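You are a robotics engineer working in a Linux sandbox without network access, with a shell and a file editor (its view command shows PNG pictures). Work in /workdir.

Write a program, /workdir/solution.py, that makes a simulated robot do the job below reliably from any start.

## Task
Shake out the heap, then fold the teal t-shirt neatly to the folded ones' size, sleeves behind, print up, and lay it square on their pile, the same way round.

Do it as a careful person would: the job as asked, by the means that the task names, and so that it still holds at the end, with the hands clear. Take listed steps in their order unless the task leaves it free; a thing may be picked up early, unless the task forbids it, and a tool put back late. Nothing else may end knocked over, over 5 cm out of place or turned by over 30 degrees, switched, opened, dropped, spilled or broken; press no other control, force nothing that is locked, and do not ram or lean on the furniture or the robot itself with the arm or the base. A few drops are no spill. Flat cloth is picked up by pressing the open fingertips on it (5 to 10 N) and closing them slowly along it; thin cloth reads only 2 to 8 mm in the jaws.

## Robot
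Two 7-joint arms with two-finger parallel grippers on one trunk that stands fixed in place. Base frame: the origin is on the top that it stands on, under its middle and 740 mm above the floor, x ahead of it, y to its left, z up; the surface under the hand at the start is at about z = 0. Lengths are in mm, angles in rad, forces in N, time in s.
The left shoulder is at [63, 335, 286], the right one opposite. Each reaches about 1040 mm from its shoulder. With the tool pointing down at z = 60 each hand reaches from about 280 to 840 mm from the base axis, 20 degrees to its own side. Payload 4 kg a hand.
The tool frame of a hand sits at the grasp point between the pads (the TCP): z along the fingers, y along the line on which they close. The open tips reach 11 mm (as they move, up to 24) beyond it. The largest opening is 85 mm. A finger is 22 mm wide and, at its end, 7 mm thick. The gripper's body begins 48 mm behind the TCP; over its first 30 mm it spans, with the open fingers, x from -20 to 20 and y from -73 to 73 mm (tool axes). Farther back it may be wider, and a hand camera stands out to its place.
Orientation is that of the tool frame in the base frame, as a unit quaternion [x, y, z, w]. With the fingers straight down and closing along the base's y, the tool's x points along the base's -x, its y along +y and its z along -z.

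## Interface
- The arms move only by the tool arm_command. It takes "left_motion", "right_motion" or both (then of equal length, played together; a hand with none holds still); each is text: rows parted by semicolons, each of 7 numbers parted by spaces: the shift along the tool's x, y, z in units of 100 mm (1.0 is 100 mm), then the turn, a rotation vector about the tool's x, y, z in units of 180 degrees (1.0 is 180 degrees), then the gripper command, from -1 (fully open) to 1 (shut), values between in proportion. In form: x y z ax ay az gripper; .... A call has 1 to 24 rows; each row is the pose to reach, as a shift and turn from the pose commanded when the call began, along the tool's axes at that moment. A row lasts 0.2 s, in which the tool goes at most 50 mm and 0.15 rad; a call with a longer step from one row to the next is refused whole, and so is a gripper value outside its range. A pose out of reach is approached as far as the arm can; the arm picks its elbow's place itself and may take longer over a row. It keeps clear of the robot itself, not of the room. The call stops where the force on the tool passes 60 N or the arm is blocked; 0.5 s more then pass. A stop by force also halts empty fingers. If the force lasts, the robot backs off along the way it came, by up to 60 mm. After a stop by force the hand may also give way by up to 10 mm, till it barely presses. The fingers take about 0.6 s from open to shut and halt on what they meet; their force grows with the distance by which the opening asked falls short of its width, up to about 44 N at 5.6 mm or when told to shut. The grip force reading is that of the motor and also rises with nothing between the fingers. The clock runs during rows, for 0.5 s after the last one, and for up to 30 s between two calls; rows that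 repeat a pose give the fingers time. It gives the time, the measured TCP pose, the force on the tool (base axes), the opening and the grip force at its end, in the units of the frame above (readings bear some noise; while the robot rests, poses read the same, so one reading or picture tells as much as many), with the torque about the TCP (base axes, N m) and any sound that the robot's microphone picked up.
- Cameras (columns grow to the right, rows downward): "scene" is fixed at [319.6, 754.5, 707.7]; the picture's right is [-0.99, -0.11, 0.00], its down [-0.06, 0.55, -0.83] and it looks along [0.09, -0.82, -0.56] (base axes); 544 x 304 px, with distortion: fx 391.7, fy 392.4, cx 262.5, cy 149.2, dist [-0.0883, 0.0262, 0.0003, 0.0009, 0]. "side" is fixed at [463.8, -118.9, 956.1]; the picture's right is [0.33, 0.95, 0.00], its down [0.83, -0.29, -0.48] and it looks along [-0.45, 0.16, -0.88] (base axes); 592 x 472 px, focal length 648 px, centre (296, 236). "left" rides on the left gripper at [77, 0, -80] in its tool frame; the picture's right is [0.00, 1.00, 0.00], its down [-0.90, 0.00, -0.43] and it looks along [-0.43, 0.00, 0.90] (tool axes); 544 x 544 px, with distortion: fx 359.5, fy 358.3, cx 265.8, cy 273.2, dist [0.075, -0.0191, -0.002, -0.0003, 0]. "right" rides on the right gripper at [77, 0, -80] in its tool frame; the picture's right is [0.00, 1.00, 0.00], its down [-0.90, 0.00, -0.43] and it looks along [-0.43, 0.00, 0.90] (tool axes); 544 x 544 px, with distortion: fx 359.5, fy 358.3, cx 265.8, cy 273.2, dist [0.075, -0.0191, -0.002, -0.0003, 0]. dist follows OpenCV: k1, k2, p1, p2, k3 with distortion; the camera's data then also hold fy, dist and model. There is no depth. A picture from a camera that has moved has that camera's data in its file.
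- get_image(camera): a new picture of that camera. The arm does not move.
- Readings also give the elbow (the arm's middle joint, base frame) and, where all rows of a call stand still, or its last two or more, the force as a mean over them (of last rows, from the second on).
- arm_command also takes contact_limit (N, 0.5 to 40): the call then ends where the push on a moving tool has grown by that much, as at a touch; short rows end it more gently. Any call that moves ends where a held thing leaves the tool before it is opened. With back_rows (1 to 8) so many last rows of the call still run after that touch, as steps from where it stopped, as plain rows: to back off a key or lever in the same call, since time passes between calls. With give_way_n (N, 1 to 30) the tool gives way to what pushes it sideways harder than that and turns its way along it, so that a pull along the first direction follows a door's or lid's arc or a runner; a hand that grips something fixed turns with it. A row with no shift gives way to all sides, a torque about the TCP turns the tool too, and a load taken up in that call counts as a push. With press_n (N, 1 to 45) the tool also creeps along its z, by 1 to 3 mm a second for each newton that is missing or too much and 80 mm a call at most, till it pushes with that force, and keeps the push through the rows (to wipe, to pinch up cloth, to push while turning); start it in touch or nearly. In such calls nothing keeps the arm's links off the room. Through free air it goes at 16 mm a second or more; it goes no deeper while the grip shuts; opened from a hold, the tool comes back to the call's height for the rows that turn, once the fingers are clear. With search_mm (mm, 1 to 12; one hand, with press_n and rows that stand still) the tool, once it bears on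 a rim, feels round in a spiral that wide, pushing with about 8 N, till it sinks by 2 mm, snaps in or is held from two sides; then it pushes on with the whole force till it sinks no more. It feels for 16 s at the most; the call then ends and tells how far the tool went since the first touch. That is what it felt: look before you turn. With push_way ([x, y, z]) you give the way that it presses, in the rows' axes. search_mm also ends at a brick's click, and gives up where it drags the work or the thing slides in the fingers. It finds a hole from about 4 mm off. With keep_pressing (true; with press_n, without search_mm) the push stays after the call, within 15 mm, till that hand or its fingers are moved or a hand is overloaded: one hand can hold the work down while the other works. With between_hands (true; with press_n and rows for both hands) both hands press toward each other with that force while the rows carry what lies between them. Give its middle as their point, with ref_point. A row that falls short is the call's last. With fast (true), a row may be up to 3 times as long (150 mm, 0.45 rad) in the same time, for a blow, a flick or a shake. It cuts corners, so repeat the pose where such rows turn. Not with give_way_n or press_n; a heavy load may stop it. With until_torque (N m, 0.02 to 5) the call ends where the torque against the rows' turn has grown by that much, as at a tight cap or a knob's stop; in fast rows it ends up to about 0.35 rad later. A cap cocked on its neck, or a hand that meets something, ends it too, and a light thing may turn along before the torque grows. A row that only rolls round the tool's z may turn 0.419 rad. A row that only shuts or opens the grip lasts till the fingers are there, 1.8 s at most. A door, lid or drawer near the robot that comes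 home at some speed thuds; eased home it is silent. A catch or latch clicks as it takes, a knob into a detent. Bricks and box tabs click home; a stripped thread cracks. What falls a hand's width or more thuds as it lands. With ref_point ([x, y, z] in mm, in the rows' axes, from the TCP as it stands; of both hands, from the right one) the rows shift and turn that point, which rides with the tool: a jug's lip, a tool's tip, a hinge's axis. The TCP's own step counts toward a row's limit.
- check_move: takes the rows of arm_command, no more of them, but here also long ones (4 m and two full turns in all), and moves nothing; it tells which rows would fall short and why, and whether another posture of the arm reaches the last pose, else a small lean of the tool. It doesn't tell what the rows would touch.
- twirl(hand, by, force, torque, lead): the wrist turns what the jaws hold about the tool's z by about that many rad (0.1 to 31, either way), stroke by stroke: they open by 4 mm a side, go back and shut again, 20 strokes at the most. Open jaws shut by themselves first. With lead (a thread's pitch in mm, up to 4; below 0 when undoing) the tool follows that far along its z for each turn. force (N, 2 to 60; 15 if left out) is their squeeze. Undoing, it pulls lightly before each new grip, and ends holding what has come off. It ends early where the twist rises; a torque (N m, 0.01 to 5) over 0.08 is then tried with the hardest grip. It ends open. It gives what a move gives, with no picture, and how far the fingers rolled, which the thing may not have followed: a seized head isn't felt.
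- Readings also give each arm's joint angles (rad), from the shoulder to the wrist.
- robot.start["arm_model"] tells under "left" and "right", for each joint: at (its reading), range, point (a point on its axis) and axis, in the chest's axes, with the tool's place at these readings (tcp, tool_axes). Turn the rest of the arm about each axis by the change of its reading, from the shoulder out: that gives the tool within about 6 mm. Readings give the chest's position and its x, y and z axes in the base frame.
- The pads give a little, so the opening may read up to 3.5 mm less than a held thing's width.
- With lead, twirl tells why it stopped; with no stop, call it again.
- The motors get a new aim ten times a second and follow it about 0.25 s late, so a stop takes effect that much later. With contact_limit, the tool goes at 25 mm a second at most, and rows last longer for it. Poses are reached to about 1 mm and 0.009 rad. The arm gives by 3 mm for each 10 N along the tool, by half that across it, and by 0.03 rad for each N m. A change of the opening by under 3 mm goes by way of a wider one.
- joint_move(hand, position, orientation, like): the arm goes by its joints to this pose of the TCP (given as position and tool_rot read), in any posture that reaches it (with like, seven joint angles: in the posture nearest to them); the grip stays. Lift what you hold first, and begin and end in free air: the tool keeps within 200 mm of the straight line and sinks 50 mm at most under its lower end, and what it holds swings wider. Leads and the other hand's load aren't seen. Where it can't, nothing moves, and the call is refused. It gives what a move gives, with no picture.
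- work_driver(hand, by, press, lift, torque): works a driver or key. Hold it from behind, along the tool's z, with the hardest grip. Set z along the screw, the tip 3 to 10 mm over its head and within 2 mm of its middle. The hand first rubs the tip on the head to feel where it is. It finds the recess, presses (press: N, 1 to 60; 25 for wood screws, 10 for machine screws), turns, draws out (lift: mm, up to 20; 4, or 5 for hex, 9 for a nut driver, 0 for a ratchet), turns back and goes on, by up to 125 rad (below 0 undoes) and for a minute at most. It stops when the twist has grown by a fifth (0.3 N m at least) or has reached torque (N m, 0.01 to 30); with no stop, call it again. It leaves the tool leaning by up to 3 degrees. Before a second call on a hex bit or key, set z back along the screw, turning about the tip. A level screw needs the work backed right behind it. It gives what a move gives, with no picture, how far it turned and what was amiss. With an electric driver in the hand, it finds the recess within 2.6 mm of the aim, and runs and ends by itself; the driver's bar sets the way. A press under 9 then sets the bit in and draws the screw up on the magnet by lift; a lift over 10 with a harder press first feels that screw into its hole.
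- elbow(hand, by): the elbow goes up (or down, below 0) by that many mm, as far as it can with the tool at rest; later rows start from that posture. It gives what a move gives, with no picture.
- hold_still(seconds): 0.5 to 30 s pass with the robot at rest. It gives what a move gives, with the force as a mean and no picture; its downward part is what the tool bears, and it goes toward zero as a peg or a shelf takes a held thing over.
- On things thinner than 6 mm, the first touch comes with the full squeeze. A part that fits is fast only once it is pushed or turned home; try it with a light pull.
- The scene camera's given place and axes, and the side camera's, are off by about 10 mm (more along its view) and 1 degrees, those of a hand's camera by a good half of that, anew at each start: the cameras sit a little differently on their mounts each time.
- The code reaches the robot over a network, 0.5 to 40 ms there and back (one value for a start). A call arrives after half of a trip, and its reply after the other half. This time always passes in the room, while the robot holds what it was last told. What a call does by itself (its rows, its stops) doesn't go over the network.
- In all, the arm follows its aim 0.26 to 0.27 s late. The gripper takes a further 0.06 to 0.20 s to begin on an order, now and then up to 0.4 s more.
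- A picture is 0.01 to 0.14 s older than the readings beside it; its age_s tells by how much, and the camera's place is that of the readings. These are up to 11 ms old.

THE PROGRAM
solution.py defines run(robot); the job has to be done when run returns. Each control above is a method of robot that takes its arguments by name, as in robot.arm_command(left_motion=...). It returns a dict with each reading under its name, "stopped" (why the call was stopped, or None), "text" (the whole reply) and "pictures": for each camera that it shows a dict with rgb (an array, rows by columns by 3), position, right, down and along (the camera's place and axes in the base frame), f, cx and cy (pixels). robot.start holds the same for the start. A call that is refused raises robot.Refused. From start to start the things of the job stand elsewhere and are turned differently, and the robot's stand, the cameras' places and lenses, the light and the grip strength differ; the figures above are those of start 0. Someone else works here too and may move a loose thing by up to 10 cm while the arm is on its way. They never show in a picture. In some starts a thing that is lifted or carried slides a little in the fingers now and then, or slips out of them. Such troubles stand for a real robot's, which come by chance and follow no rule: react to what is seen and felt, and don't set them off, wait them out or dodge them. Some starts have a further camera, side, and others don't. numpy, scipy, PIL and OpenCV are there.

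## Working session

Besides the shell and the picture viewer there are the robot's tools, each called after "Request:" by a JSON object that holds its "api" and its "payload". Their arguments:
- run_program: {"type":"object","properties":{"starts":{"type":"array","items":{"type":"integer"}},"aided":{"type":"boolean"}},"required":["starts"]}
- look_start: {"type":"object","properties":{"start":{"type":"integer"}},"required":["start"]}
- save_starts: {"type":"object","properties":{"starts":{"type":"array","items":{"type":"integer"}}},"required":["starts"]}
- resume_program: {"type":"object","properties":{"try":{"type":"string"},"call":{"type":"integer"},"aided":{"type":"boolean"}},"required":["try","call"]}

Start 0 reads:
clock: 0.0
left_position: [515.5, 348.7, 316.5]
left_tool_rot: [0.0, 1.0, 0.0, 0.0]
left_wrist_force: [-0.5, 0.4, 0.2]
left_torque: [-0.01, 0.01, 0.02]
left_gripper_width: 85.3
left_grip_force: 0.1
left_joint angles: [0.576, 0.461, 0.99, 1.414, -0.382, 1.47, -2.74]
left_elbow: [225.9, 230.8, 657.8]
right_position: [356.6, -120.1, 360.7]
right_tool_rot: [0.0, 1.0, 0.0, 0.0]
right_wrist_force: [0.2, 0.0, 0.6]
right_torque: [-0.03, -0.01, 0.0]
right_gripper_width: 85.2
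right_grip_force: 0.0
right_joint angles: [0.258, 0.141, -0.417, 1.545, 0.058, 1.466, 2.464]
right_elbow: [117.2, -320.2, 703.0]
chest position: [-0.2, 0.1, 285.6]
chest axes: [[1.0, 0.0, 0.0], [0.0, 1.0, 0.0], [0.0, 0.0, 1.0]]
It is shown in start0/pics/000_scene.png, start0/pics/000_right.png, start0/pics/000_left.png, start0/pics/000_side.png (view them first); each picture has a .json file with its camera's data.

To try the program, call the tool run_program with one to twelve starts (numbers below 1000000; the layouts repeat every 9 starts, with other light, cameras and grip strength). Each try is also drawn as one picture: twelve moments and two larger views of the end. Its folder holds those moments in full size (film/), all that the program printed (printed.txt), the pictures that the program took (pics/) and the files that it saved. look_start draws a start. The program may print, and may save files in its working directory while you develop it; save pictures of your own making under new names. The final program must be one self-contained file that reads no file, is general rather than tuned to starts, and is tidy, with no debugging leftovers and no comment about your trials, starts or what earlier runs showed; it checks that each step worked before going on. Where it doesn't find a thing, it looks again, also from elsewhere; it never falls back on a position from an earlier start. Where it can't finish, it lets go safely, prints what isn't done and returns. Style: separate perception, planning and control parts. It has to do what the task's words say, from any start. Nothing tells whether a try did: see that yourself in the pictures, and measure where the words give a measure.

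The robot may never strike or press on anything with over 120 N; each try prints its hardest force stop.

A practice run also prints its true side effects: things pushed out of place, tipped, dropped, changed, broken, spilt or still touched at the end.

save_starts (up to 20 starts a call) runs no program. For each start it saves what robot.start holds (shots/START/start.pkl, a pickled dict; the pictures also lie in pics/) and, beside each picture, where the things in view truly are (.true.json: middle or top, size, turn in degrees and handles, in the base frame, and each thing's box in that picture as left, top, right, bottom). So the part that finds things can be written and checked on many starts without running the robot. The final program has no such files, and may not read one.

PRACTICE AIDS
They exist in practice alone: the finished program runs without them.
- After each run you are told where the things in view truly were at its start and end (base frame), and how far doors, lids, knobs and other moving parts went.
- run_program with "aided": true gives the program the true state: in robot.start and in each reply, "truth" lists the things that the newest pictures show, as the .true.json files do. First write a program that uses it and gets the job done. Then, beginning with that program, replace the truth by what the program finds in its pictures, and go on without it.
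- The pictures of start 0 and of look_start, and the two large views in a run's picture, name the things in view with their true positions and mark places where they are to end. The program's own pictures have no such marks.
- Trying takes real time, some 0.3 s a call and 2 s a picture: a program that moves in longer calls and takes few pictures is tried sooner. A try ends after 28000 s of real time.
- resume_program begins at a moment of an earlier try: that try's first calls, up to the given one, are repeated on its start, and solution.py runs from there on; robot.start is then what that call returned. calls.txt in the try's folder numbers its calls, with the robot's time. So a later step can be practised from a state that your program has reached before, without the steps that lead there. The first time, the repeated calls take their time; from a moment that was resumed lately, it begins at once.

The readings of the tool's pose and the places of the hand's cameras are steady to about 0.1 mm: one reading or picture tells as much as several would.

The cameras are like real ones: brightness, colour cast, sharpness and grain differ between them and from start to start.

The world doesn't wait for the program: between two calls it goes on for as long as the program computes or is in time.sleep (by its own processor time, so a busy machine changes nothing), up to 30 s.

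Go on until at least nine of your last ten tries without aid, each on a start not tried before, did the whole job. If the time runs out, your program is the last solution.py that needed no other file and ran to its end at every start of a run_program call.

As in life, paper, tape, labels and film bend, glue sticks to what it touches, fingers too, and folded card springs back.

```bash
cd /workdir; ls -laR . | head -50; nproc; free -g; python3 -c "import numpy, scipy, cv2, PIL; print(numpy.__version__, scipy.__version__, cv2.__version__, PIL.__version__)"; cat start0/pics/*.json
```

```text
.:
total 16
drwxr-xr-x  4 agent agent 4096 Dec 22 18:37 .
drwxr-xr-x 22 root  root  4096 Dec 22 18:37 ..
drwxr-xr-x  2 agent agent 4096 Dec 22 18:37 pics
drwxr-xr-x  3 agent agent 4096 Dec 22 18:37 start0

./pics:
total 8
drwxr-xr-x 2 agent agent 4096 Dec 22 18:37 .
drwxr-xr-x 4 agent agent 4096 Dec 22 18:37 ..

./start0:
total 12
drwxr-xr-x 3 agent agent 4096 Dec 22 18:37 .
drwxr-xr-x 4 agent agent 4096 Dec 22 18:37 ..
drwxr-xr-x 2 agent agent 4096 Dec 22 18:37 pics

./start0/pics:
total 1180
drwxr-xr-x 2 agent agent   4096 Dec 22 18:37 .
drwxr-xr-x 3 agent agent   4096 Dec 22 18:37 ..
-rw-r--r-- 1 agent agent    270 Jan  1  1970 000_left.json
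-rw-r--r-- 1 agent agent 278962 Jan  1  1970 000_left.png
-rw-r--r-- 1 agent agent    270 Jan  1  1970 000_right.json
-rw-r--r-- 1 agent agent 306775 Jan  1  1970 000_right.png
-rw-r--r-- 1 agent agent    274 Jan  1  1970 000_scene.json
-rw-r--r-- 1 agent agent 198972 Jan  1  1970 000_scene.png
-rw-r--r-- 1 agent agent    195 Jan  1  1970 000_side.json
-rw-r--r-- 1 agent agent 392760 Jan  1  1970 000_side.png
2
               total        used        free      shared  buff/cache   available
Mem:               3           0           3           0           0           3
Swap:              0           0           0
2.3.5 1.16.1 4.12.0 12.3.0
{"position": [438.6, 348.7, 397.0], "right": [-0.0012, 1.0, 0.0004], "down": [0.9029, 0.0008, 0.4298], "along": [0.4298, 0.0008, -0.9029], "f": 359.5, "cx": 265.8, "cy": 273.2, "fy": 358.3, "dist": [0.075, -0.0191, -0.002, -0.0003, 0], "model": "radial", "age_s": 0.101}{"position": [278.7, -121.1, 440.6], "right": [-0.0008, 1.0, 0.0007], "down": [0.9031, 0.0005, 0.4294], "along": [0.4294, 0.001, -0.9031], "f": 359.5, "cx": 265.8, "cy": 273.2, "fy": 358.3, "dist": [0.075, -0.0191, -0.002, -0.0003, 0], "model": "radial", "age_s": 0.109}{"position": [319.6, 754.5, 707.7], "right": [-0.9934, -0.1143, 0.0], "down": [-0.0638, 0.5548, -0.8295], "along": [0.0948, -0.8241, -0.5584], "f": 391.7, "cx": 262.5, "cy": 149.2, "fy": 392.4, "dist": [-0.0883, 0.0262, 0.0003, 0.0009, 0], "model": "radial", "age_s": 0.111}{"position": [463.8, -118.9, 956.1], "right": [0.3262, 0.9453, 0.0], "down": [0.8296, -0.2863, -0.4794], "along": [-0.4532, 0.1564, -0.8776], "f": 648.4, "cx": 296.0, "cy": 236.0, "age_s": 0.116}
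```

View /workdir/start0/pics/000_scene.png

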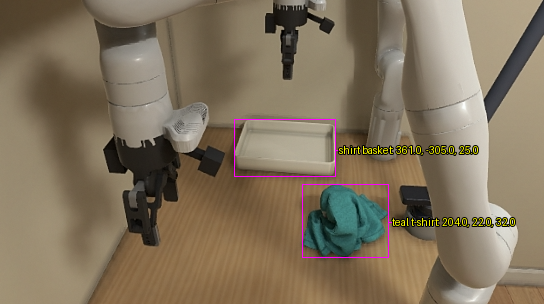

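View /workdir/start0/pics/000_right.png

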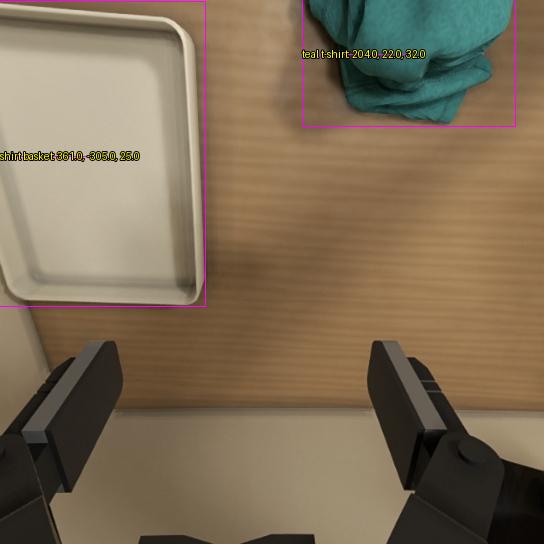

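View /workdir/start0/pics/000_left.png

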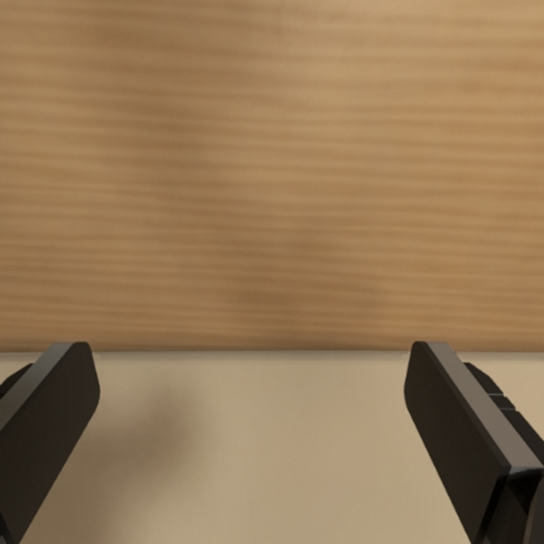

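View /workdir/start0/pics/000_side.png

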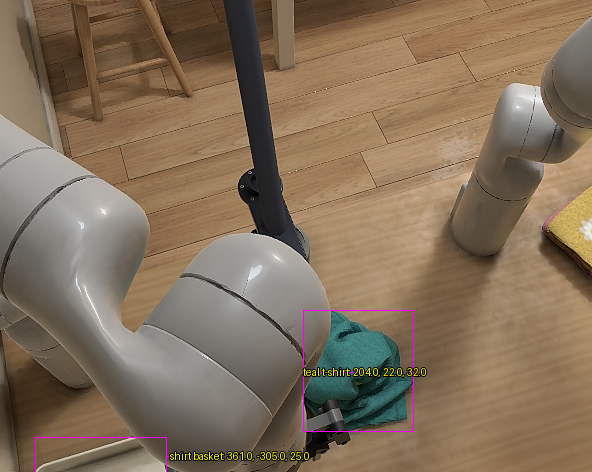

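Request:
{"api": "save_starts", "payload": {"starts": [0,1,2,3,4,5,6,7,8]}}

```text
shots/0: start.pkl, pics/000_scene.true.json, pics/000_right.true.json, pics/000_left.true.json, pics/000_side.true.json
shots/1: start.pkl, pics/000_scene.true.json, pics/000_right.true.json, pics/000_left.true.json, pics/000_side.true.json
shots/2: start.pkl, pics/000_scene.true.json, pics/000_right.true.json, pics/000_left.true.json, pics/000_side.true.json
shots/3: start.pkl, pics/000_scene.true.json, pics/000_right.true.json, pics/000_left.true.json, pics/000_side.true.json
shots/4: start.pkl, pics/000_scene.true.json, pics/000_right.true.json, pics/000_left.true.json, pics/000_side.true.json
shots/5: start.pkl, pics/000_scene.true.json, pics/000_right.true.json, pics/000_left.true.json, pics/000_side.true.json
shots/6: start.pkl, pics/000_scene.true.json, pics/000_right.true.json, pics/000_left.true.json, pics/000_side.true.json
shots/7: start.pkl, pics/000_scene.true.json, pics/000_right.true.json, pics/000_left.true.json, pics/000_side.true.json
shots/8: start.pkl, pics/000_scene.true.json, pics/000_right.true.json, pics/000_left.true.json, pics/000_side.true.json
```

```bash
cd /workdir; ls shots/0 shots/0/pics; for i in 0 1 2 3 4 5 6 7 8; do echo == $i; for c in scene side left right; do echo -n "$c: "; cat shots/$i/pics/000_$c.true.json; echo; done; done
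python3 -c "
import pickle,pprint
d=pickle.load(open('shots/0/start.pkl','rb'))
for k,v in d.items():
    if k=='pictures':
        for c,p in v.items(): print(c,{a:(b if a!='rgb' else b.shape) for a,b in p.items()})
    else: print(k,':',v)
"
```

```text
shots/0:
pics
start.pkl

shots/0/pics:
000_left.json
000_left.png
000_left.true.json
000_right.json
000_right.png
000_right.true.json
000_scene.json
000_scene.png
000_scene.true.json
000_side.json
000_side.png
000_side.true.json
== 0
scene: {"time_s": 0.0, "things": [{"name": "teal t-shirt", "centre": [204.0, 22.0, 32.0], "corners": [[87.0, -26.0, 8.0], [160.0, -76.0, 2.0], [304.0, 93.0, 4.0], [255.0, 123.0, 4.0]], "top_z": 111.0, "own_corners": [[200.0, 101.0, 1.0], [209.0, 29.0, 1.0], [106.0, -27.0, 1.0], [281.0, 77.0, 1.0]], "lies_open": 0.2, "neck": [182.0, -62.0, 5.0], "box": [302, 184, 388, 257]}, {"name": "shirt basket", "centre": [361.0, -305.0, 25.0], "size": [300.0, 230.0, 50.0], "yaw": 178.0, "tilt": 0, "foot_top_z": [0.0, 50.0], "box": [234, 119, 335, 176]}]}
side: {"time_s": 0.0, "things": [{"name": "teal t-shirt", "centre": [204.0, 22.0, 32.0], "corners": [[87.0, -26.0, 8.0], [160.0, -76.0, 2.0], [304.0, 93.0, 4.0], [255.0, 123.0, 4.0]], "top_z": 111.0, "own_corners": [[200.0, 101.0, 1.0], [209.0, 29.0, 1.0], [106.0, -27.0, 1.0], [281.0, 77.0, 1.0]], "lies_open": 0.2, "neck": [182.0, -62.0, 5.0], "box": [303, 310, 413, 431]}, {"name": "shirt basket", "centre": [361.0, -305.0, 25.0], "size": [300.0, 230.0, 50.0], "yaw": 178.0, "tilt": 0, "foot_top_z": [0.0, 50.0], "box": [35, 437, 166, 472]}]}
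left: {"time_s": 0.0, "things": [{"name": "teal t-shirt", "centre": [204.0, 22.0, 32.0], "corners": [[87.0, -26.0, 8.0], [160.0, -76.0, 2.0], [304.0, 93.0, 4.0], [255.0, 123.0, 4.0]], "top_z": 111.0, "own_corners": [[200.0, 101.0, 1.0], [209.0, 29.0, 1.0], [106.0, -27.0, 1.0], [281.0, 77.0, 1.0]], "lies_open": 0.2, "neck": [182.0, -62.0, 5.0]}, {"name": "shirt basket", "centre": [361.0, -305.0, 25.0], "size": [300.0, 230.0, 50.0], "yaw": 178.0, "tilt": 0, "foot_top_z": [0.0, 50.0]}]}
right: {"time_s": 0.0, "things": [{"name": "teal t-shirt", "centre": [204.0, 22.0, 32.0], "corners": [[87.0, -26.0, 8.0], [160.0, -76.0, 2.0], [304.0, 93.0, 4.0], [255.0, 123.0, 4.0]], "top_z": 111.0, "own_corners": [[200.0, 101.0, 1.0], [209.0, 29.0, 1.0], [106.0, -27.0, 1.0], [281.0, 77.0, 1.0]], "lies_open": 0.2, "neck": [182.0, -62.0, 5.0], "box": [302, -12, 515, 126]}, {"name": "shirt basket", "centre": [361.0, -305.0, 25.0], "size": [300.0, 230.0, 50.0], "yaw": 178.0, "tilt": 0, "foot_top_z": [0.0, 50.0], "box": [-21, 1, 205, 306]}]}
== 1
scene: {"time_s": 0.0, "things": [{"name": "teal t-shirt", "centre": [204.0, 22.0, 32.0], "corners": [[87.0, -26.0, 8.0], [160.0, -76.0, 2.0], [304.0, 93.0, 4.0], [255.0, 123.0, 4.0]], "top_z": 111.0, "own_corners": [[200.0, 101.0, 1.0], [209.0, 29.0, 1.0], [106.0, -27.0, 1.0], [281.0, 77.0, 1.0]], "lies_open": 0.2, "neck": [182.0, -62.0, 5.0], "box": [270, 178, 326, 229]}, {"name": "shirt basket", "centre": [394.0, -295.0, 25.0], "size": [300.0, 230.0, 50.0], "yaw": -169.0, "tilt": 0, "foot_top_z": [0.0, 50.0], "box": [238, 105, 327, 163]}, {"name": "folded yellow t-shirt", "centre": [203.0, 530.0, 31.0], "size": [189.0, 229.0, 21.0], "yaw": -80.0, "tilt": 0, "foot_top_z": [21.0, 42.0], "box": [159, 300, 213, 315]}]}
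side: {"time_s": 0.0, "things": [{"name": "teal t-shirt", "centre": [204.0, 22.0, 32.0], "corners": [[87.0, -26.0, 8.0], [160.0, -76.0, 2.0], [304.0, 93.0, 4.0], [255.0, 123.0, 4.0]], "top_z": 111.0, "own_corners": [[200.0, 101.0, 1.0], [209.0, 29.0, 1.0], [106.0, -27.0, 1.0], [281.0, 77.0, 1.0]], "lies_open": 0.2, "neck": [182.0, -62.0, 5.0], "box": [261, 208, 371, 300]}, {"name": "shirt basket", "centre": [394.0, -295.0, 25.0], "size": [300.0, 230.0, 50.0], "yaw": -169.0, "tilt": 0, "foot_top_z": [0.0, 50.0], "box": [338, 43, 506, 197]}, {"name": "folded yellow t-shirt", "centre": [203.0, 530.0, 31.0], "size": [189.0, 229.0, 21.0], "yaw": -80.0, "tilt": 0, "foot_top_z": [21.0, 42.0], "box": [21, 283, 138, 386]}]}
left: {"time_s": 0.0, "things": [{"name": "teal t-shirt", "centre": [204.0, 22.0, 32.0], "corners": [[87.0, -26.0, 8.0], [160.0, -76.0, 2.0], [304.0, 93.0, 4.0], [255.0, 123.0, 4.0]], "top_z": 111.0, "own_corners": [[200.0, 101.0, 1.0], [209.0, 29.0, 1.0], [106.0, -27.0, 1.0], [281.0, 77.0, 1.0]], "lies_open": 0.2, "neck": [182.0, -62.0, 5.0]}, {"name": "shirt basket", "centre": [394.0, -295.0, 25.0], "size": [300.0, 230.0, 50.0], "yaw": -169.0, "tilt": 0, "foot_top_z": [0.0, 50.0]}, {"name": "folded yellow t-shirt", "centre": [203.0, 530.0, 31.0], "size": [189.0, 229.0, 21.0], "yaw": -80.0, "tilt": 0, "foot_top_z": [21.0, 42.0]}]}
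right: {"time_s": 0.0, "things": [{"name": "teal t-shirt", "centre": [204.0, 22.0, 32.0], "corners": [[87.0, -26.0, 8.0], [160.0, -76.0, 2.0], [304.0, 93.0, 4.0], [255.0, 123.0, 4.0]], "top_z": 111.0, "own_corners": [[200.0, 101.0, 1.0], [209.0, 29.0, 1.0], [106.0, -27.0, 1.0], [281.0, 77.0, 1.0]], "lies_open": 0.2, "neck": [182.0, -62.0, 5.0], "box": [460, -13, 552, 34]}, {"name": "shirt basket", "centre": [394.0, -295.0, 25.0], "size": [300.0, 230.0, 50.0], "yaw": -169.0, "tilt": 0, "foot_top_z": [0.0, 50.0], "box": [-21, -14, 289, 331]}, {"name": "folded yellow t-shirt", "centre": [203.0, 530.0, 31.0], "size": [189.0, 229.0, 21.0], "yaw": -80.0, "tilt": 0, "foot_top_z": [21.0, 42.0]}]}
== 2
scene: {"time_s": 0.0, "things": [{"name": "teal t-shirt", "centre": [204.0, 22.0, 32.0], "corners": [[87.0, -26.0, 8.0], [160.0, -76.0, 2.0], [304.0, 93.0, 4.0], [255.0, 123.0, 4.0]], "top_z": 111.0, "own_corners": [[200.0, 101.0, 1.0], [209.0, 29.0, 1.0], [106.0, -27.0, 1.0], [281.0, 77.0, 1.0]], "lies_open": 0.2, "neck": [182.0, -62.0, 5.0], "box": [236, 203, 338, 278]}, {"name": "shirt basket", "centre": [372.0, -285.0, 25.0], "size": [300.0, 230.0, 50.0], "yaw": 166.0, "tilt": 0, "foot_top_z": [0.0, 50.0], "box": [266, 114, 382, 202]}]}
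side: {"time_s": 0.0, "things": [{"name": "teal t-shirt", "centre": [204.0, 22.0, 32.0], "corners": [[87.0, -26.0, 8.0], [160.0, -76.0, 2.0], [304.0, 93.0, 4.0], [255.0, 123.0, 4.0]], "top_z": 111.0, "own_corners": [[200.0, 101.0, 1.0], [209.0, 29.0, 1.0], [106.0, -27.0, 1.0], [281.0, 77.0, 1.0]], "lies_open": 0.2, "neck": [182.0, -62.0, 5.0], "box": [245, 294, 384, 436]}, {"name": "shirt basket", "centre": [372.0, -285.0, 25.0], "size": [300.0, 230.0, 50.0], "yaw": 166.0, "tilt": 0, "foot_top_z": [0.0, 50.0], "box": [19, 384, 205, 472]}]}
left: {"time_s": 0.0, "things": [{"name": "teal t-shirt", "centre": [204.0, 22.0, 32.0], "corners": [[87.0, -26.0, 8.0], [160.0, -76.0, 2.0], [304.0, 93.0, 4.0], [255.0, 123.0, 4.0]], "top_z": 111.0, "own_corners": [[200.0, 101.0, 1.0], [209.0, 29.0, 1.0], [106.0, -27.0, 1.0], [281.0, 77.0, 1.0]], "lies_open": 0.2, "neck": [182.0, -62.0, 5.0]}, {"name": "shirt basket", "centre": [372.0, -285.0, 25.0], "size": [300.0, 230.0, 50.0], "yaw": 166.0, "tilt": 0, "foot_top_z": [0.0, 50.0]}]}
right: {"time_s": 0.0, "things": [{"name": "teal t-shirt", "centre": [204.0, 22.0, 32.0], "corners": [[87.0, -26.0, 8.0], [160.0, -76.0, 2.0], [304.0, 93.0, 4.0], [255.0, 123.0, 4.0]], "top_z": 111.0, "own_corners": [[200.0, 101.0, 1.0], [209.0, 29.0, 1.0], [106.0, -27.0, 1.0], [281.0, 77.0, 1.0]], "lies_open": 0.2, "neck": [182.0, -62.0, 5.0], "box": [412, -12, 525, 11]}, {"name": "shirt basket", "centre": [372.0, -285.0, 25.0], "size": [300.0, 230.0, 50.0], "yaw": 166.0, "tilt": 0, "foot_top_z": [0.0, 50.0], "box": [-21, -14, 226, 284]}]}
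== 3
scene: {"time_s": 0.0, "things": [{"name": "teal t-shirt", "centre": [186.0, 28.0, 32.0], "corners": [[86.0, -43.0, 4.0], [135.0, -73.0, 4.0], [303.0, 76.0, 8.0], [230.0, 126.0, 2.0]], "top_z": 111.0, "own_corners": [[190.0, -51.0, 1.0], [181.0, 21.0, 1.0], [284.0, 77.0, 1.0], [109.0, -27.0, 1.0]], "lies_open": 0.2, "neck": [208.0, 112.0, 5.0], "box": [250, 187, 350, 250]}, {"name": "shirt basket", "centre": [342.0, -280.0, 25.0], "size": [300.0, 230.0, 50.0], "yaw": 168.0, "tilt": 0, "foot_top_z": [0.0, 50.0], "box": [284, 124, 399, 194]}]}
side: {"time_s": 0.0, "things": [{"name": "teal t-shirt", "centre": [186.0, 28.0, 32.0], "corners": [[86.0, -43.0, 4.0], [135.0, -73.0, 4.0], [303.0, 76.0, 8.0], [230.0, 126.0, 2.0]], "top_z": 111.0, "own_corners": [[190.0, -51.0, 1.0], [181.0, 21.0, 1.0], [284.0, 77.0, 1.0], [109.0, -27.0, 1.0]], "lies_open": 0.2, "neck": [208.0, 112.0, 5.0], "box": [266, 315, 396, 470]}, {"name": "shirt basket", "centre": [342.0, -280.0, 25.0], "size": [300.0, 230.0, 50.0], "yaw": 168.0, "tilt": 0, "foot_top_z": [0.0, 50.0], "box": [442, 205, 592, 431]}]}
left: {"time_s": 0.0, "things": [{"name": "teal t-shirt", "centre": [186.0, 28.0, 32.0], "corners": [[86.0, -43.0, 4.0], [135.0, -73.0, 4.0], [303.0, 76.0, 8.0], [230.0, 126.0, 2.0]], "top_z": 111.0, "own_corners": [[190.0, -51.0, 1.0], [181.0, 21.0, 1.0], [284.0, 77.0, 1.0], [109.0, -27.0, 1.0]], "lies_open": 0.2, "neck": [208.0, 112.0, 5.0]}, {"name": "shirt basket", "centre": [342.0, -280.0, 25.0], "size": [300.0, 230.0, 50.0], "yaw": 168.0, "tilt": 0, "foot_top_z": [0.0, 50.0]}]}
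right: {"time_s": 0.0, "things": [{"name": "teal t-shirt", "centre": [186.0, 28.0, 32.0], "corners": [[86.0, -43.0, 4.0], [135.0, -73.0, 4.0], [303.0, 76.0, 8.0], [230.0, 126.0, 2.0]], "top_z": 111.0, "own_corners": [[190.0, -51.0, 1.0], [181.0, 21.0, 1.0], [284.0, 77.0, 1.0], [109.0, -27.0, 1.0]], "lies_open": 0.2, "neck": [208.0, 112.0, 5.0], "box": [539, -13, 552, -1]}, {"name": "shirt basket", "centre": [342.0, -280.0, 25.0], "size": [300.0, 230.0, 50.0], "yaw": 168.0, "tilt": 0, "foot_top_z": [0.0, 50.0], "box": [-21, -14, 237, 275]}]}
== 4
scene: {"time_s": 0.0, "things": [{"name": "teal t-shirt", "centre": [186.0, 28.0, 32.0], "corners": [[86.0, -43.0, 4.0], [135.0, -73.0, 4.0], [303.0, 76.0, 8.0], [230.0, 127.0, 2.0]], "top_z": 111.0, "own_corners": [[190.0, -51.0, 1.0], [181.0, 21.0, 1.0], [284.0, 78.0, 1.0], [109.0, -27.0, 1.0]], "lies_open": 0.2, "neck": [208.0, 112.0, 5.0], "box": [209, 189, 295, 262]}, {"name": "shirt basket", "centre": [344.0, -294.0, 25.0], "size": [300.0, 230.0, 50.0], "yaw": 173.0, "tilt": 0, "foot_top_z": [0.0, 50.0], "box": [167, 122, 281, 183]}]}
side: {"time_s": 0.0, "things": [{"name": "teal t-shirt", "centre": [186.0, 28.0, 32.0], "corners": [[86.0, -43.0, 4.0], [135.0, -73.0, 4.0], [303.0, 76.0, 8.0], [230.0, 127.0, 2.0]], "top_z": 111.0, "own_corners": [[190.0, -51.0, 1.0], [181.0, 21.0, 1.0], [284.0, 78.0, 1.0], [109.0, -27.0, 1.0]], "lies_open": 0.2, "neck": [208.0, 112.0, 5.0], "box": [235, 216, 324, 336]}, {"name": "shirt basket", "centre": [344.0, -294.0, 25.0], "size": [300.0, 230.0, 50.0], "yaw": 173.0, "tilt": 0, "foot_top_z": [0.0, 50.0], "box": [372, 171, 537, 350]}]}
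left: {"time_s": 0.0, "things": [{"name": "teal t-shirt", "centre": [186.0, 28.0, 32.0], "corners": [[86.0, -43.0, 4.0], [135.0, -73.0, 4.0], [303.0, 76.0, 8.0], [230.0, 127.0, 2.0]], "top_z": 111.0, "own_corners": [[190.0, -51.0, 1.0], [181.0, 21.0, 1.0], [284.0, 78.0, 1.0], [109.0, -27.0, 1.0]], "lies_open": 0.2, "neck": [208.0, 112.0, 5.0], "box": [13, -12, 167, 65]}, {"name": "shirt basket", "centre": [344.0, -294.0, 25.0], "size": [300.0, 230.0, 50.0], "yaw": 173.0, "tilt": 0, "foot_top_z": [0.0, 50.0]}]}
right: {"time_s": 0.0, "things": [{"name": "teal t-shirt", "centre": [186.0, 28.0, 32.0], "corners": [[86.0, -43.0, 4.0], [135.0, -73.0, 4.0], [303.0, 76.0, 8.0], [230.0, 127.0, 2.0]], "top_z": 111.0, "own_corners": [[190.0, -51.0, 1.0], [181.0, 21.0, 1.0], [284.0, 78.0, 1.0], [109.0, -27.0, 1.0]], "lies_open": 0.2, "neck": [208.0, 112.0, 5.0], "box": [530, -13, 541, -8]}, {"name": "shirt basket", "centre": [344.0, -294.0, 25.0], "size": [300.0, 230.0, 50.0], "yaw": 173.0, "tilt": 0, "foot_top_z": [0.0, 50.0], "box": [-21, -14, 200, 266]}]}
== 5
scene: {"time_s": 0.0, "things": [{"name": "teal t-shirt", "centre": [186.0, 28.0, 32.0], "corners": [[86.0, -43.0, 4.0], [135.0, -73.0, 4.0], [303.0, 76.0, 8.0], [230.0, 127.0, 2.0]], "top_z": 111.0, "own_corners": [[190.0, -51.0, 1.0], [181.0, 21.0, 1.0], [284.0, 78.0, 1.0], [109.0, -27.0, 1.0]], "lies_open": 0.2, "neck": [208.0, 112.0, 5.0], "box": [268, 183, 362, 258]}, {"name": "shirt basket", "centre": [379.0, -313.0, 25.0], "size": [300.0, 230.0, 50.0], "yaw": -176.0, "tilt": 0, "foot_top_z": [0.0, 50.0], "box": [207, 95, 312, 155]}]}
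side: {"time_s": 0.0, "things": [{"name": "teal t-shirt", "centre": [186.0, 28.0, 32.0], "corners": [[86.0, -43.0, 4.0], [135.0, -73.0, 4.0], [303.0, 76.0, 8.0], [230.0, 127.0, 2.0]], "top_z": 111.0, "own_corners": [[190.0, -51.0, 1.0], [181.0, 21.0, 1.0], [284.0, 78.0, 1.0], [109.0, -27.0, 1.0]], "lies_open": 0.2, "neck": [208.0, 112.0, 5.0], "box": [268, 296, 411, 440]}, {"name": "shirt basket", "centre": [379.0, -313.0, 25.0], "size": [300.0, 230.0, 50.0], "yaw": -176.0, "tilt": 0, "foot_top_z": [0.0, 50.0], "box": [449, 135, 592, 337]}]}
left: {"time_s": 0.0, "things": [{"name": "teal t-shirt", "centre": [186.0, 28.0, 32.0], "corners": [[86.0, -43.0, 4.0], [135.0, -73.0, 4.0], [303.0, 76.0, 8.0], [230.0, 127.0, 2.0]], "top_z": 111.0, "own_corners": [[190.0, -51.0, 1.0], [181.0, 21.0, 1.0], [284.0, 78.0, 1.0], [109.0, -27.0, 1.0]], "lies_open": 0.2, "neck": [208.0, 112.0, 5.0], "box": [-21, -14, 131, 96]}, {"name": "shirt basket", "centre": [379.0, -313.0, 25.0], "size": [300.0, 230.0, 50.0], "yaw": -176.0, "tilt": 0, "foot_top_z": [0.0, 50.0]}]}
right: {"time_s": 0.0, "things": [{"name": "teal t-shirt", "centre": [186.0, 28.0, 32.0], "corners": [[86.0, -43.0, 4.0], [135.0, -73.0, 4.0], [303.0, 76.0, 8.0], [230.0, 127.0, 2.0]], "top_z": 111.0, "own_corners": [[190.0, -51.0, 1.0], [181.0, 21.0, 1.0], [284.0, 78.0, 1.0], [109.0, -27.0, 1.0]], "lies_open": 0.2, "neck": [208.0, 112.0, 5.0], "box": [455, -13, 552, 29]}, {"name": "shirt basket", "centre": [379.0, -313.0, 25.0], "size": [300.0, 230.0, 50.0], "yaw": -176.0, "tilt": 0, "foot_top_z": [0.0, 50.0], "box": [-21, -14, 232, 293]}]}
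== 6
scene: {"time_s": 0.0, "things": [{"name": "teal t-shirt", "centre": [204.0, 22.0, 32.0], "corners": [[87.0, -26.0, 8.0], [160.0, -76.0, 2.0], [304.0, 93.0, 4.0], [255.0, 123.0, 4.0]], "top_z": 111.0, "own_corners": [[200.0, 101.0, 1.0], [209.0, 29.0, 1.0], [106.0, -27.0, 1.0], [281.0, 77.0, 1.0]], "lies_open": 0.2, "neck": [182.0, -62.0, 5.0], "box": [221, 196, 323, 273]}, {"name": "shirt basket", "centre": [338.0, -311.0, 25.0], "size": [300.0, 230.0, 50.0], "yaw": 179.0, "tilt": 0, "foot_top_z": [0.0, 50.0], "box": [266, 99, 392, 195]}]}
side: {"time_s": 0.0, "things": [{"name": "teal t-shirt", "centre": [204.0, 22.0, 32.0], "corners": [[87.0, -26.0, 8.0], [160.0, -76.0, 2.0], [304.0, 93.0, 4.0], [255.0, 123.0, 4.0]], "top_z": 111.0, "own_corners": [[200.0, 101.0, 1.0], [209.0, 29.0, 1.0], [106.0, -27.0, 1.0], [281.0, 77.0, 1.0]], "lies_open": 0.2, "neck": [182.0, -62.0, 5.0], "box": [223, 288, 356, 456]}, {"name": "shirt basket", "centre": [338.0, -311.0, 25.0], "size": [300.0, 230.0, 50.0], "yaw": 179.0, "tilt": 0, "foot_top_z": [0.0, 50.0], "box": [0, 296, 142, 472]}]}
left: {"time_s": 0.0, "things": [{"name": "teal t-shirt", "centre": [204.0, 22.0, 32.0], "corners": [[87.0, -26.0, 8.0], [160.0, -76.0, 2.0], [304.0, 93.0, 4.0], [255.0, 123.0, 4.0]], "top_z": 111.0, "own_corners": [[200.0, 101.0, 1.0], [209.0, 29.0, 1.0], [106.0, -27.0, 1.0], [281.0, 77.0, 1.0]], "lies_open": 0.2, "neck": [182.0, -62.0, 5.0], "box": [-21, -14, 160, 67]}, {"name": "shirt basket", "centre": [338.0, -311.0, 25.0], "size": [300.0, 230.0, 50.0], "yaw": 179.0, "tilt": 0, "foot_top_z": [0.0, 50.0]}]}
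right: {"time_s": 0.0, "things": [{"name": "teal t-shirt", "centre": [204.0, 22.0, 32.0], "corners": [[87.0, -26.0, 8.0], [160.0, -76.0, 2.0], [304.0, 93.0, 4.0], [255.0, 123.0, 4.0]], "top_z": 111.0, "own_corners": [[200.0, 101.0, 1.0], [209.0, 29.0, 1.0], [106.0, -27.0, 1.0], [281.0, 77.0, 1.0]], "lies_open": 0.2, "neck": [182.0, -62.0, 5.0], "box": [435, -13, 552, 30]}, {"name": "shirt basket", "centre": [338.0, -311.0, 25.0], "size": [300.0, 230.0, 50.0], "yaw": 179.0, "tilt": 0, "foot_top_z": [0.0, 50.0], "box": [-21, -14, 232, 257]}]}
== 7
scene: {"time_s": 0.0, "things": [{"name": "teal t-shirt", "centre": [186.0, 28.0, 32.0], "corners": [[86.0, -43.0, 4.0], [135.0, -73.0, 4.0], [303.0, 76.0, 8.0], [230.0, 126.0, 2.0]], "top_z": 111.0, "own_corners": [[190.0, -51.0, 1.0], [181.0, 21.0, 1.0], [284.0, 77.0, 1.0], [109.0, -27.0, 1.0]], "lies_open": 0.2, "neck": [208.0, 112.0, 5.0], "box": [234, 198, 330, 264]}, {"name": "shirt basket", "centre": [374.0, -313.0, 25.0], "size": [300.0, 230.0, 50.0], "yaw": -177.0, "tilt": 0, "foot_top_z": [0.0, 50.0], "box": [243, 82, 363, 169]}, {"name": "folded yellow t-shirt", "centre": [159.0, 522.0, 31.0], "size": [189.0, 229.0, 21.0], "yaw": -83.0, "tilt": 0, "foot_top_z": [21.0, 42.0]}]}
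side: {"time_s": 0.0, "things": [{"name": "teal t-shirt", "centre": [186.0, 28.0, 32.0], "corners": [[86.0, -43.0, 4.0], [135.0, -73.0, 4.0], [303.0, 76.0, 8.0], [230.0, 126.0, 2.0]], "top_z": 111.0, "own_corners": [[190.0, -51.0, 1.0], [181.0, 21.0, 1.0], [284.0, 77.0, 1.0], [109.0, -27.0, 1.0]], "lies_open": 0.2, "neck": [208.0, 112.0, 5.0], "box": [280, 262, 378, 354]}, {"name": "shirt basket", "centre": [374.0, -313.0, 25.0], "size": [300.0, 230.0, 50.0], "yaw": -177.0, "tilt": 0, "foot_top_z": [0.0, 50.0]}, {"name": "folded yellow t-shirt", "centre": [159.0, 522.0, 31.0], "size": [189.0, 229.0, 21.0], "yaw": -83.0, "tilt": 0, "foot_top_z": [21.0, 42.0], "box": [185, 57, 299, 142]}]}
left: {"time_s": 0.0, "things": [{"name": "teal t-shirt", "centre": [186.0, 28.0, 32.0], "corners": [[86.0, -43.0, 4.0], [135.0, -73.0, 4.0], [303.0, 76.0, 8.0], [230.0, 126.0, 2.0]], "top_z": 111.0, "own_corners": [[190.0, -51.0, 1.0], [181.0, 21.0, 1.0], [284.0, 77.0, 1.0], [109.0, -27.0, 1.0]], "lies_open": 0.2, "neck": [208.0, 112.0, 5.0], "box": [-21, -14, 108, 100]}, {"name": "shirt basket", "centre": [374.0, -313.0, 25.0], "size": [300.0, 230.0, 50.0], "yaw": -177.0, "tilt": 0, "foot_top_z": [0.0, 50.0]}, {"name": "folded yellow t-shirt", "centre": [159.0, 522.0, 31.0], "size": [189.0, 229.0, 21.0], "yaw": -83.0, "tilt": 0, "foot_top_z": [21.0, 42.0], "box": [461, -13, 552, 63]}]}
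right: {"time_s": 0.0, "things": [{"name": "teal t-shirt", "centre": [186.0, 28.0, 32.0], "corners": [[86.0, -43.0, 4.0], [135.0, -73.0, 4.0], [303.0, 76.0, 8.0], [230.0, 126.0, 2.0]], "top_z": 111.0, "own_corners": [[190.0, -51.0, 1.0], [181.0, 21.0, 1.0], [284.0, 77.0, 1.0], [109.0, -27.0, 1.0]], "lies_open": 0.2, "neck": [208.0, 112.0, 5.0], "box": [288, -11, 500, 117]}, {"name": "shirt basket", "centre": [374.0, -313.0, 25.0], "size": [300.0, 230.0, 50.0], "yaw": -177.0, "tilt": 0, "foot_top_z": [0.0, 50.0], "box": [-21, 4, 187, 320]}, {"name": "folded yellow t-shirt", "centre": [159.0, 522.0, 31.0], "size": [189.0, 229.0, 21.0], "yaw": -83.0, "tilt": 0, "foot_top_z": [21.0, 42.0]}]}
== 8
scene: {"time_s": 0.0, "things": [{"name": "teal t-shirt", "centre": [204.0, 22.0, 32.0], "corners": [[87.0, -26.0, 8.0], [160.0, -76.0, 2.0], [304.0, 93.0, 4.0], [255.0, 123.0, 4.0]], "top_z": 111.0, "own_corners": [[200.0, 101.0, 1.0], [209.0, 29.0, 1.0], [106.0, -27.0, 1.0], [281.0, 77.0, 1.0]], "lies_open": 0.2, "neck": [182.0, -62.0, 5.0], "box": [201, 203, 277, 258]}, {"name": "shirt basket", "centre": [337.0, -283.0, 25.0], "size": [300.0, 230.0, 50.0], "yaw": 173.0, "tilt": 0, "foot_top_z": [0.0, 50.0], "box": [211, 133, 306, 203]}]}
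side: {"time_s": 0.0, "things": [{"name": "teal t-shirt", "centre": [204.0, 22.0, 32.0], "corners": [[87.0, -26.0, 8.0], [160.0, -76.0, 2.0], [304.0, 93.0, 4.0], [255.0, 123.0, 4.0]], "top_z": 111.0, "own_corners": [[200.0, 101.0, 1.0], [209.0, 29.0, 1.0], [106.0, -27.0, 1.0], [281.0, 77.0, 1.0]], "lies_open": 0.2, "neck": [182.0, -62.0, 5.0], "box": [219, 223, 311, 333]}, {"name": "shirt basket", "centre": [337.0, -283.0, 25.0], "size": [300.0, 230.0, 50.0], "yaw": 173.0, "tilt": 0, "foot_top_z": [0.0, 50.0], "box": [349, 154, 489, 317]}]}
left: {"time_s": 0.0, "things": [{"name": "teal t-shirt", "centre": [204.0, 22.0, 32.0], "corners": [[87.0, -26.0, 8.0], [160.0, -76.0, 2.0], [304.0, 93.0, 4.0], [255.0, 123.0, 4.0]], "top_z": 111.0, "own_corners": [[200.0, 101.0, 1.0], [209.0, 29.0, 1.0], [106.0, -27.0, 1.0], [281.0, 77.0, 1.0]], "lies_open": 0.2, "neck": [182.0, -62.0, 5.0], "box": [-21, -14, 157, 78]}, {"name": "shirt basket", "centre": [337.0, -283.0, 25.0], "size": [300.0, 230.0, 50.0], "yaw": 173.0, "tilt": 0, "foot_top_z": [0.0, 50.0]}]}
right: {"time_s": 0.0, "things": [{"name": "teal t-shirt", "centre": [204.0, 22.0, 32.0], "corners": [[87.0, -26.0, 8.0], [160.0, -76.0, 2.0], [304.0, 93.0, 4.0], [255.0, 123.0, 4.0]], "top_z": 111.0, "own_corners": [[200.0, 101.0, 1.0], [209.0, 29.0, 1.0], [106.0, -27.0, 1.0], [281.0, 77.0, 1.0]], "lies_open": 0.2, "neck": [182.0, -62.0, 5.0], "box": [417, -13, 552, 50]}, {"name": "shirt basket", "centre": [337.0, -283.0, 25.0], "size": [300.0, 230.0, 50.0], "yaw": 173.0, "tilt": 0, "foot_top_z": [0.0, 50.0], "box": [9, -12, 284, 243]}]}
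stopped : None
text : clock: 0.0
left_position: [515.5, 348.7, 316.5]
left_tool_rot: [0.0, 1.0, 0.0, 0.0]
left_wrist_force: [-0.5, 0.4, 0.2]
left_torque: [-0.01, 0.01, 0.02]
left_gripper_width: 85.3
left_grip_force: 0.1
left_joint angles: [0.576, 0.461, 0.99, 1.414, -0.382, 1.47, -2.74]
left_elbow: [225.9, 230.8, 657.8]
right_position: [356.6, -120.1, 360.7]
right_tool_rot: [0.0, 1.0, 0.0, 0.0]
right_wrist_force: [0.2, 0.0, 0.6]
right_torque: [-0.03, -0.01, 0.0]
right_gripper_width: 85.2
right_grip_force: 0.0
right_joint angles: [0.258, 0.141, -0.417, 1.545, 0.058, 1.466, 2.464]
right_elbow: [117.2, -320.2, 703.0]
chest position: [-0.2, 0.1, 285.6]
chest axes: [[1.0, 0.0, 0.0], [0.0, 1.0, 0.0], [0.0, 0.0, 1.0]]
clock : 0.0
left_position : [515.5, 348.7, 316.5]
left_tool_rot : [0.0, 1.0, 0.0, 0.0]
left_wrist_force : [-0.5, 0.4, 0.2]
left_torque : [-0.01, 0.01, 0.02]
left_gripper_width : 85.3
left_grip_force : 0.1
left_joint angles : [0.576, 0.461, 0.99, 1.414, -0.382, 1.47, -2.74]
left_elbow : [225.9, 230.8, 657.8]
right_position : [356.6, -120.1, 360.7]
right_tool_rot : [0.0, 1.0, 0.0, 0.0]
right_wrist_force : [0.2, 0.0, 0.6]
right_torque : [-0.03, -0.01, 0.0]
right_gripper_width : 85.2
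right_grip_force : 0.0
right_joint angles : [0.258, 0.141, -0.417, 1.545, 0.058, 1.466, 2.464]
right_elbow : [117.2, -320.2, 703.0]
chest position : [-0.2, 0.1, 285.6]
chest axes : [[1.0, 0.0, 0.0], [0.0, 1.0, 0.0], [0.0, 0.0, 1.0]]
scene {'position': array([319.6, 754.5, 707.7]), 'right': array([-0.9934, -0.1143,  0.    ]), 'down': array([-0.0638,  0.5548, -0.8295]), 'along': array([ 0.0948, -0.8241, -0.5584]), 'f': 391.7, 'cx': 262.5, 'cy': 149.2, 'fy': 392.4, 'dist': array([-0.0883,  0.0262,  0.0003,  0.0009,  0.    ]), 'model': 'radial', 'age_s': 0.111, 'rgb': (304, 544, 3)}
right {'position': array([ 278.7, -121.1,  440.6]), 'right': array([-8.e-04,  1.e+00,  7.e-04]), 'down': array([9.031e-01, 5.000e-04, 4.294e-01]), 'along': array([ 0.4294,  0.001 , -0.9031]), 'f': 359.5, 'cx': 265.8, 'cy': 273.2, 'fy': 358.3, 'dist': array([ 0.075 , -0.0191, -0.002 , -0.0003,  0.    ]), 'model': 'radial', 'age_s': 0.109, 'rgb': (544, 544, 3)}
left {'position': array([438.6, 348.7, 397. ]), 'right': array([-1.2e-03,  1.0e+00,  4.0e-04]), 'down': array([9.029e-01, 8.000e-04, 4.298e-01]), 'along': array([ 4.298e-01,  8.000e-04, -9.029e-01]), 'f': 359.5, 'cx': 265.8, 'cy': 273.2, 'fy': 358.3, 'dist': array([ 0.075 , -0.0191, -0.002 , -0.0003,  0.    ]), 'model': 'radial', 'age_s': 0.101, 'rgb': (544, 544, 3)}
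side {'position': array([ 463.8, -118.9,  956.1]), 'right': array([0.3262, 0.9453, 0.    ]), 'down': array([ 0.8296, -0.2863, -0.4794]), 'along': array([-0.4532,  0.1564, -0.8776]), 'f': 648.4, 'cx': 296.0, 'cy': 236.0, 'age_s': 0.116, 'rgb': (472, 592, 3)}
arm_model : {'left': {'at': [0.57666, 0.46094, 0.98943, 1.41319, -0.3831, 1.46939, -2.73999], 'range': [[-3.05433, 3.05433], [-2.19911, 2.19911], [-3.05433, 3.05433], [0.03491, 2.53073], [-3.05433, 3.05433], [-2.04204, 2.04204], [-3.05433, 3.05433]], 'point': [[60.0, 330.0, -128.3], [62.9, 334.5, 0.0], [144.9, 288.8, 188.5], [225.4, 232.3, 374.5], [418.4, 307.8, 351.1], [515.4, 348.8, 340.5], [515.6, 348.7, 173.0]], 'axis': [[0.0, 0.0, -1.0], [0.5453, 0.8383, 0.0], [0.3729, -0.2426, 0.8956], [-0.3279, 0.8685, 0.3717], [0.9158, 0.3889, -0.1007], [-0.3909, 0.9204, -0.0001], [0.0005, 0.0001, -1.0]], 'slides': [False, False, False, False, False, False, False], 'tcp': [515.6, 348.7, 31.0], 'tool_axes': [[-1.0, 0.0, -0.0005], [0.0, 1.0, 0.0001], [0.0005, 0.0001, -1.0]]}, 'right': {'at': [0.25779, 0.14224, -0.41626, 1.54549, 0.0576, 1.46555, 2.4651], 'range': [[-3.05433, 3.05433], [-2.19911, 2.19911], [-3.05433, 3.05433], [0.03491, 2.53073], [-3.05433, 3.05433], [-2.04204, 2.04204], [-3.05433, 3.05433]], 'point': [[60.0, -330.0, -128.3], [61.4, -335.2, 0.0], [91.8, -333.8, 208.3], [116.7, -321.2, 416.9], [274.4, -186.4, 395.5], [356.4, -120.4, 384.4], [356.4, -120.2, 217.0]], 'axis': [[0.0, 0.0, 1.0], [-0.2549, 0.967, 0.0], [-0.137, -0.0361, -0.9899], [-0.6202, 0.7824, 0.0573], [-0.7756, -0.6225, 0.1045], [-0.6259, 0.7799, 0.0001], [-0.0004, -0.0004, 1.0]], 'slides': [False, False, False, False, False, False, False], 'tcp': [356.5, -120.1, 74.9], 'tool_axes': [[-1.0, 0.0003, -0.0004], [0.0003, 1.0, 0.0004], [0.0004, 0.0004,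 -1.0]]}}
```

```bash
cd /workdir; mkdir -p tools view; cat > tools/mont.py <<'E'
import sys
from PIL import Image, ImageDraw
def mont(files,out,cols,w=None,labels=None):
    ims=[Image.open(f).convert('RGB') if isinstance(f,str) else Image.fromarray(f) for f in files]
    if w: ims=[i.resize((w,int(i.height*w/i.width)),Image.LANCZOS) for i in ims]
    W=max(i.width for i in ims);H=max(i.height for i in ims)
    rows=(len(ims)+cols-1)//cols
    M=Image.new('RGB',(W*cols,H*rows))
    for k,i in enumerate(ims):
        d=ImageDraw.Draw(i)
        lab=labels[k] if labels else (files[k][-28:] if isinstance(files[k],str) else str(k))
        d.rectangle((0,0,6*len(lab)+4,11),fill=(0,0,0)); d.text((2,0),lab,fill=(255,255,0))
        M.paste(i,((k%cols)*W,(k//cols)*H))
    M.save(out)
if __name__=='__main__':
    mont(sys.argv[4:],sys.argv[1],int(sys.argv[2]),int(sys.argv[3]) or None)
E
python3 tools/mont.py view/a.png 3 0 shots/?/pics/000_scene.png; python3 tools/mont.py view/b.png 3 540 shots/?/pics/000_side.png
```

```text
(no output)
```

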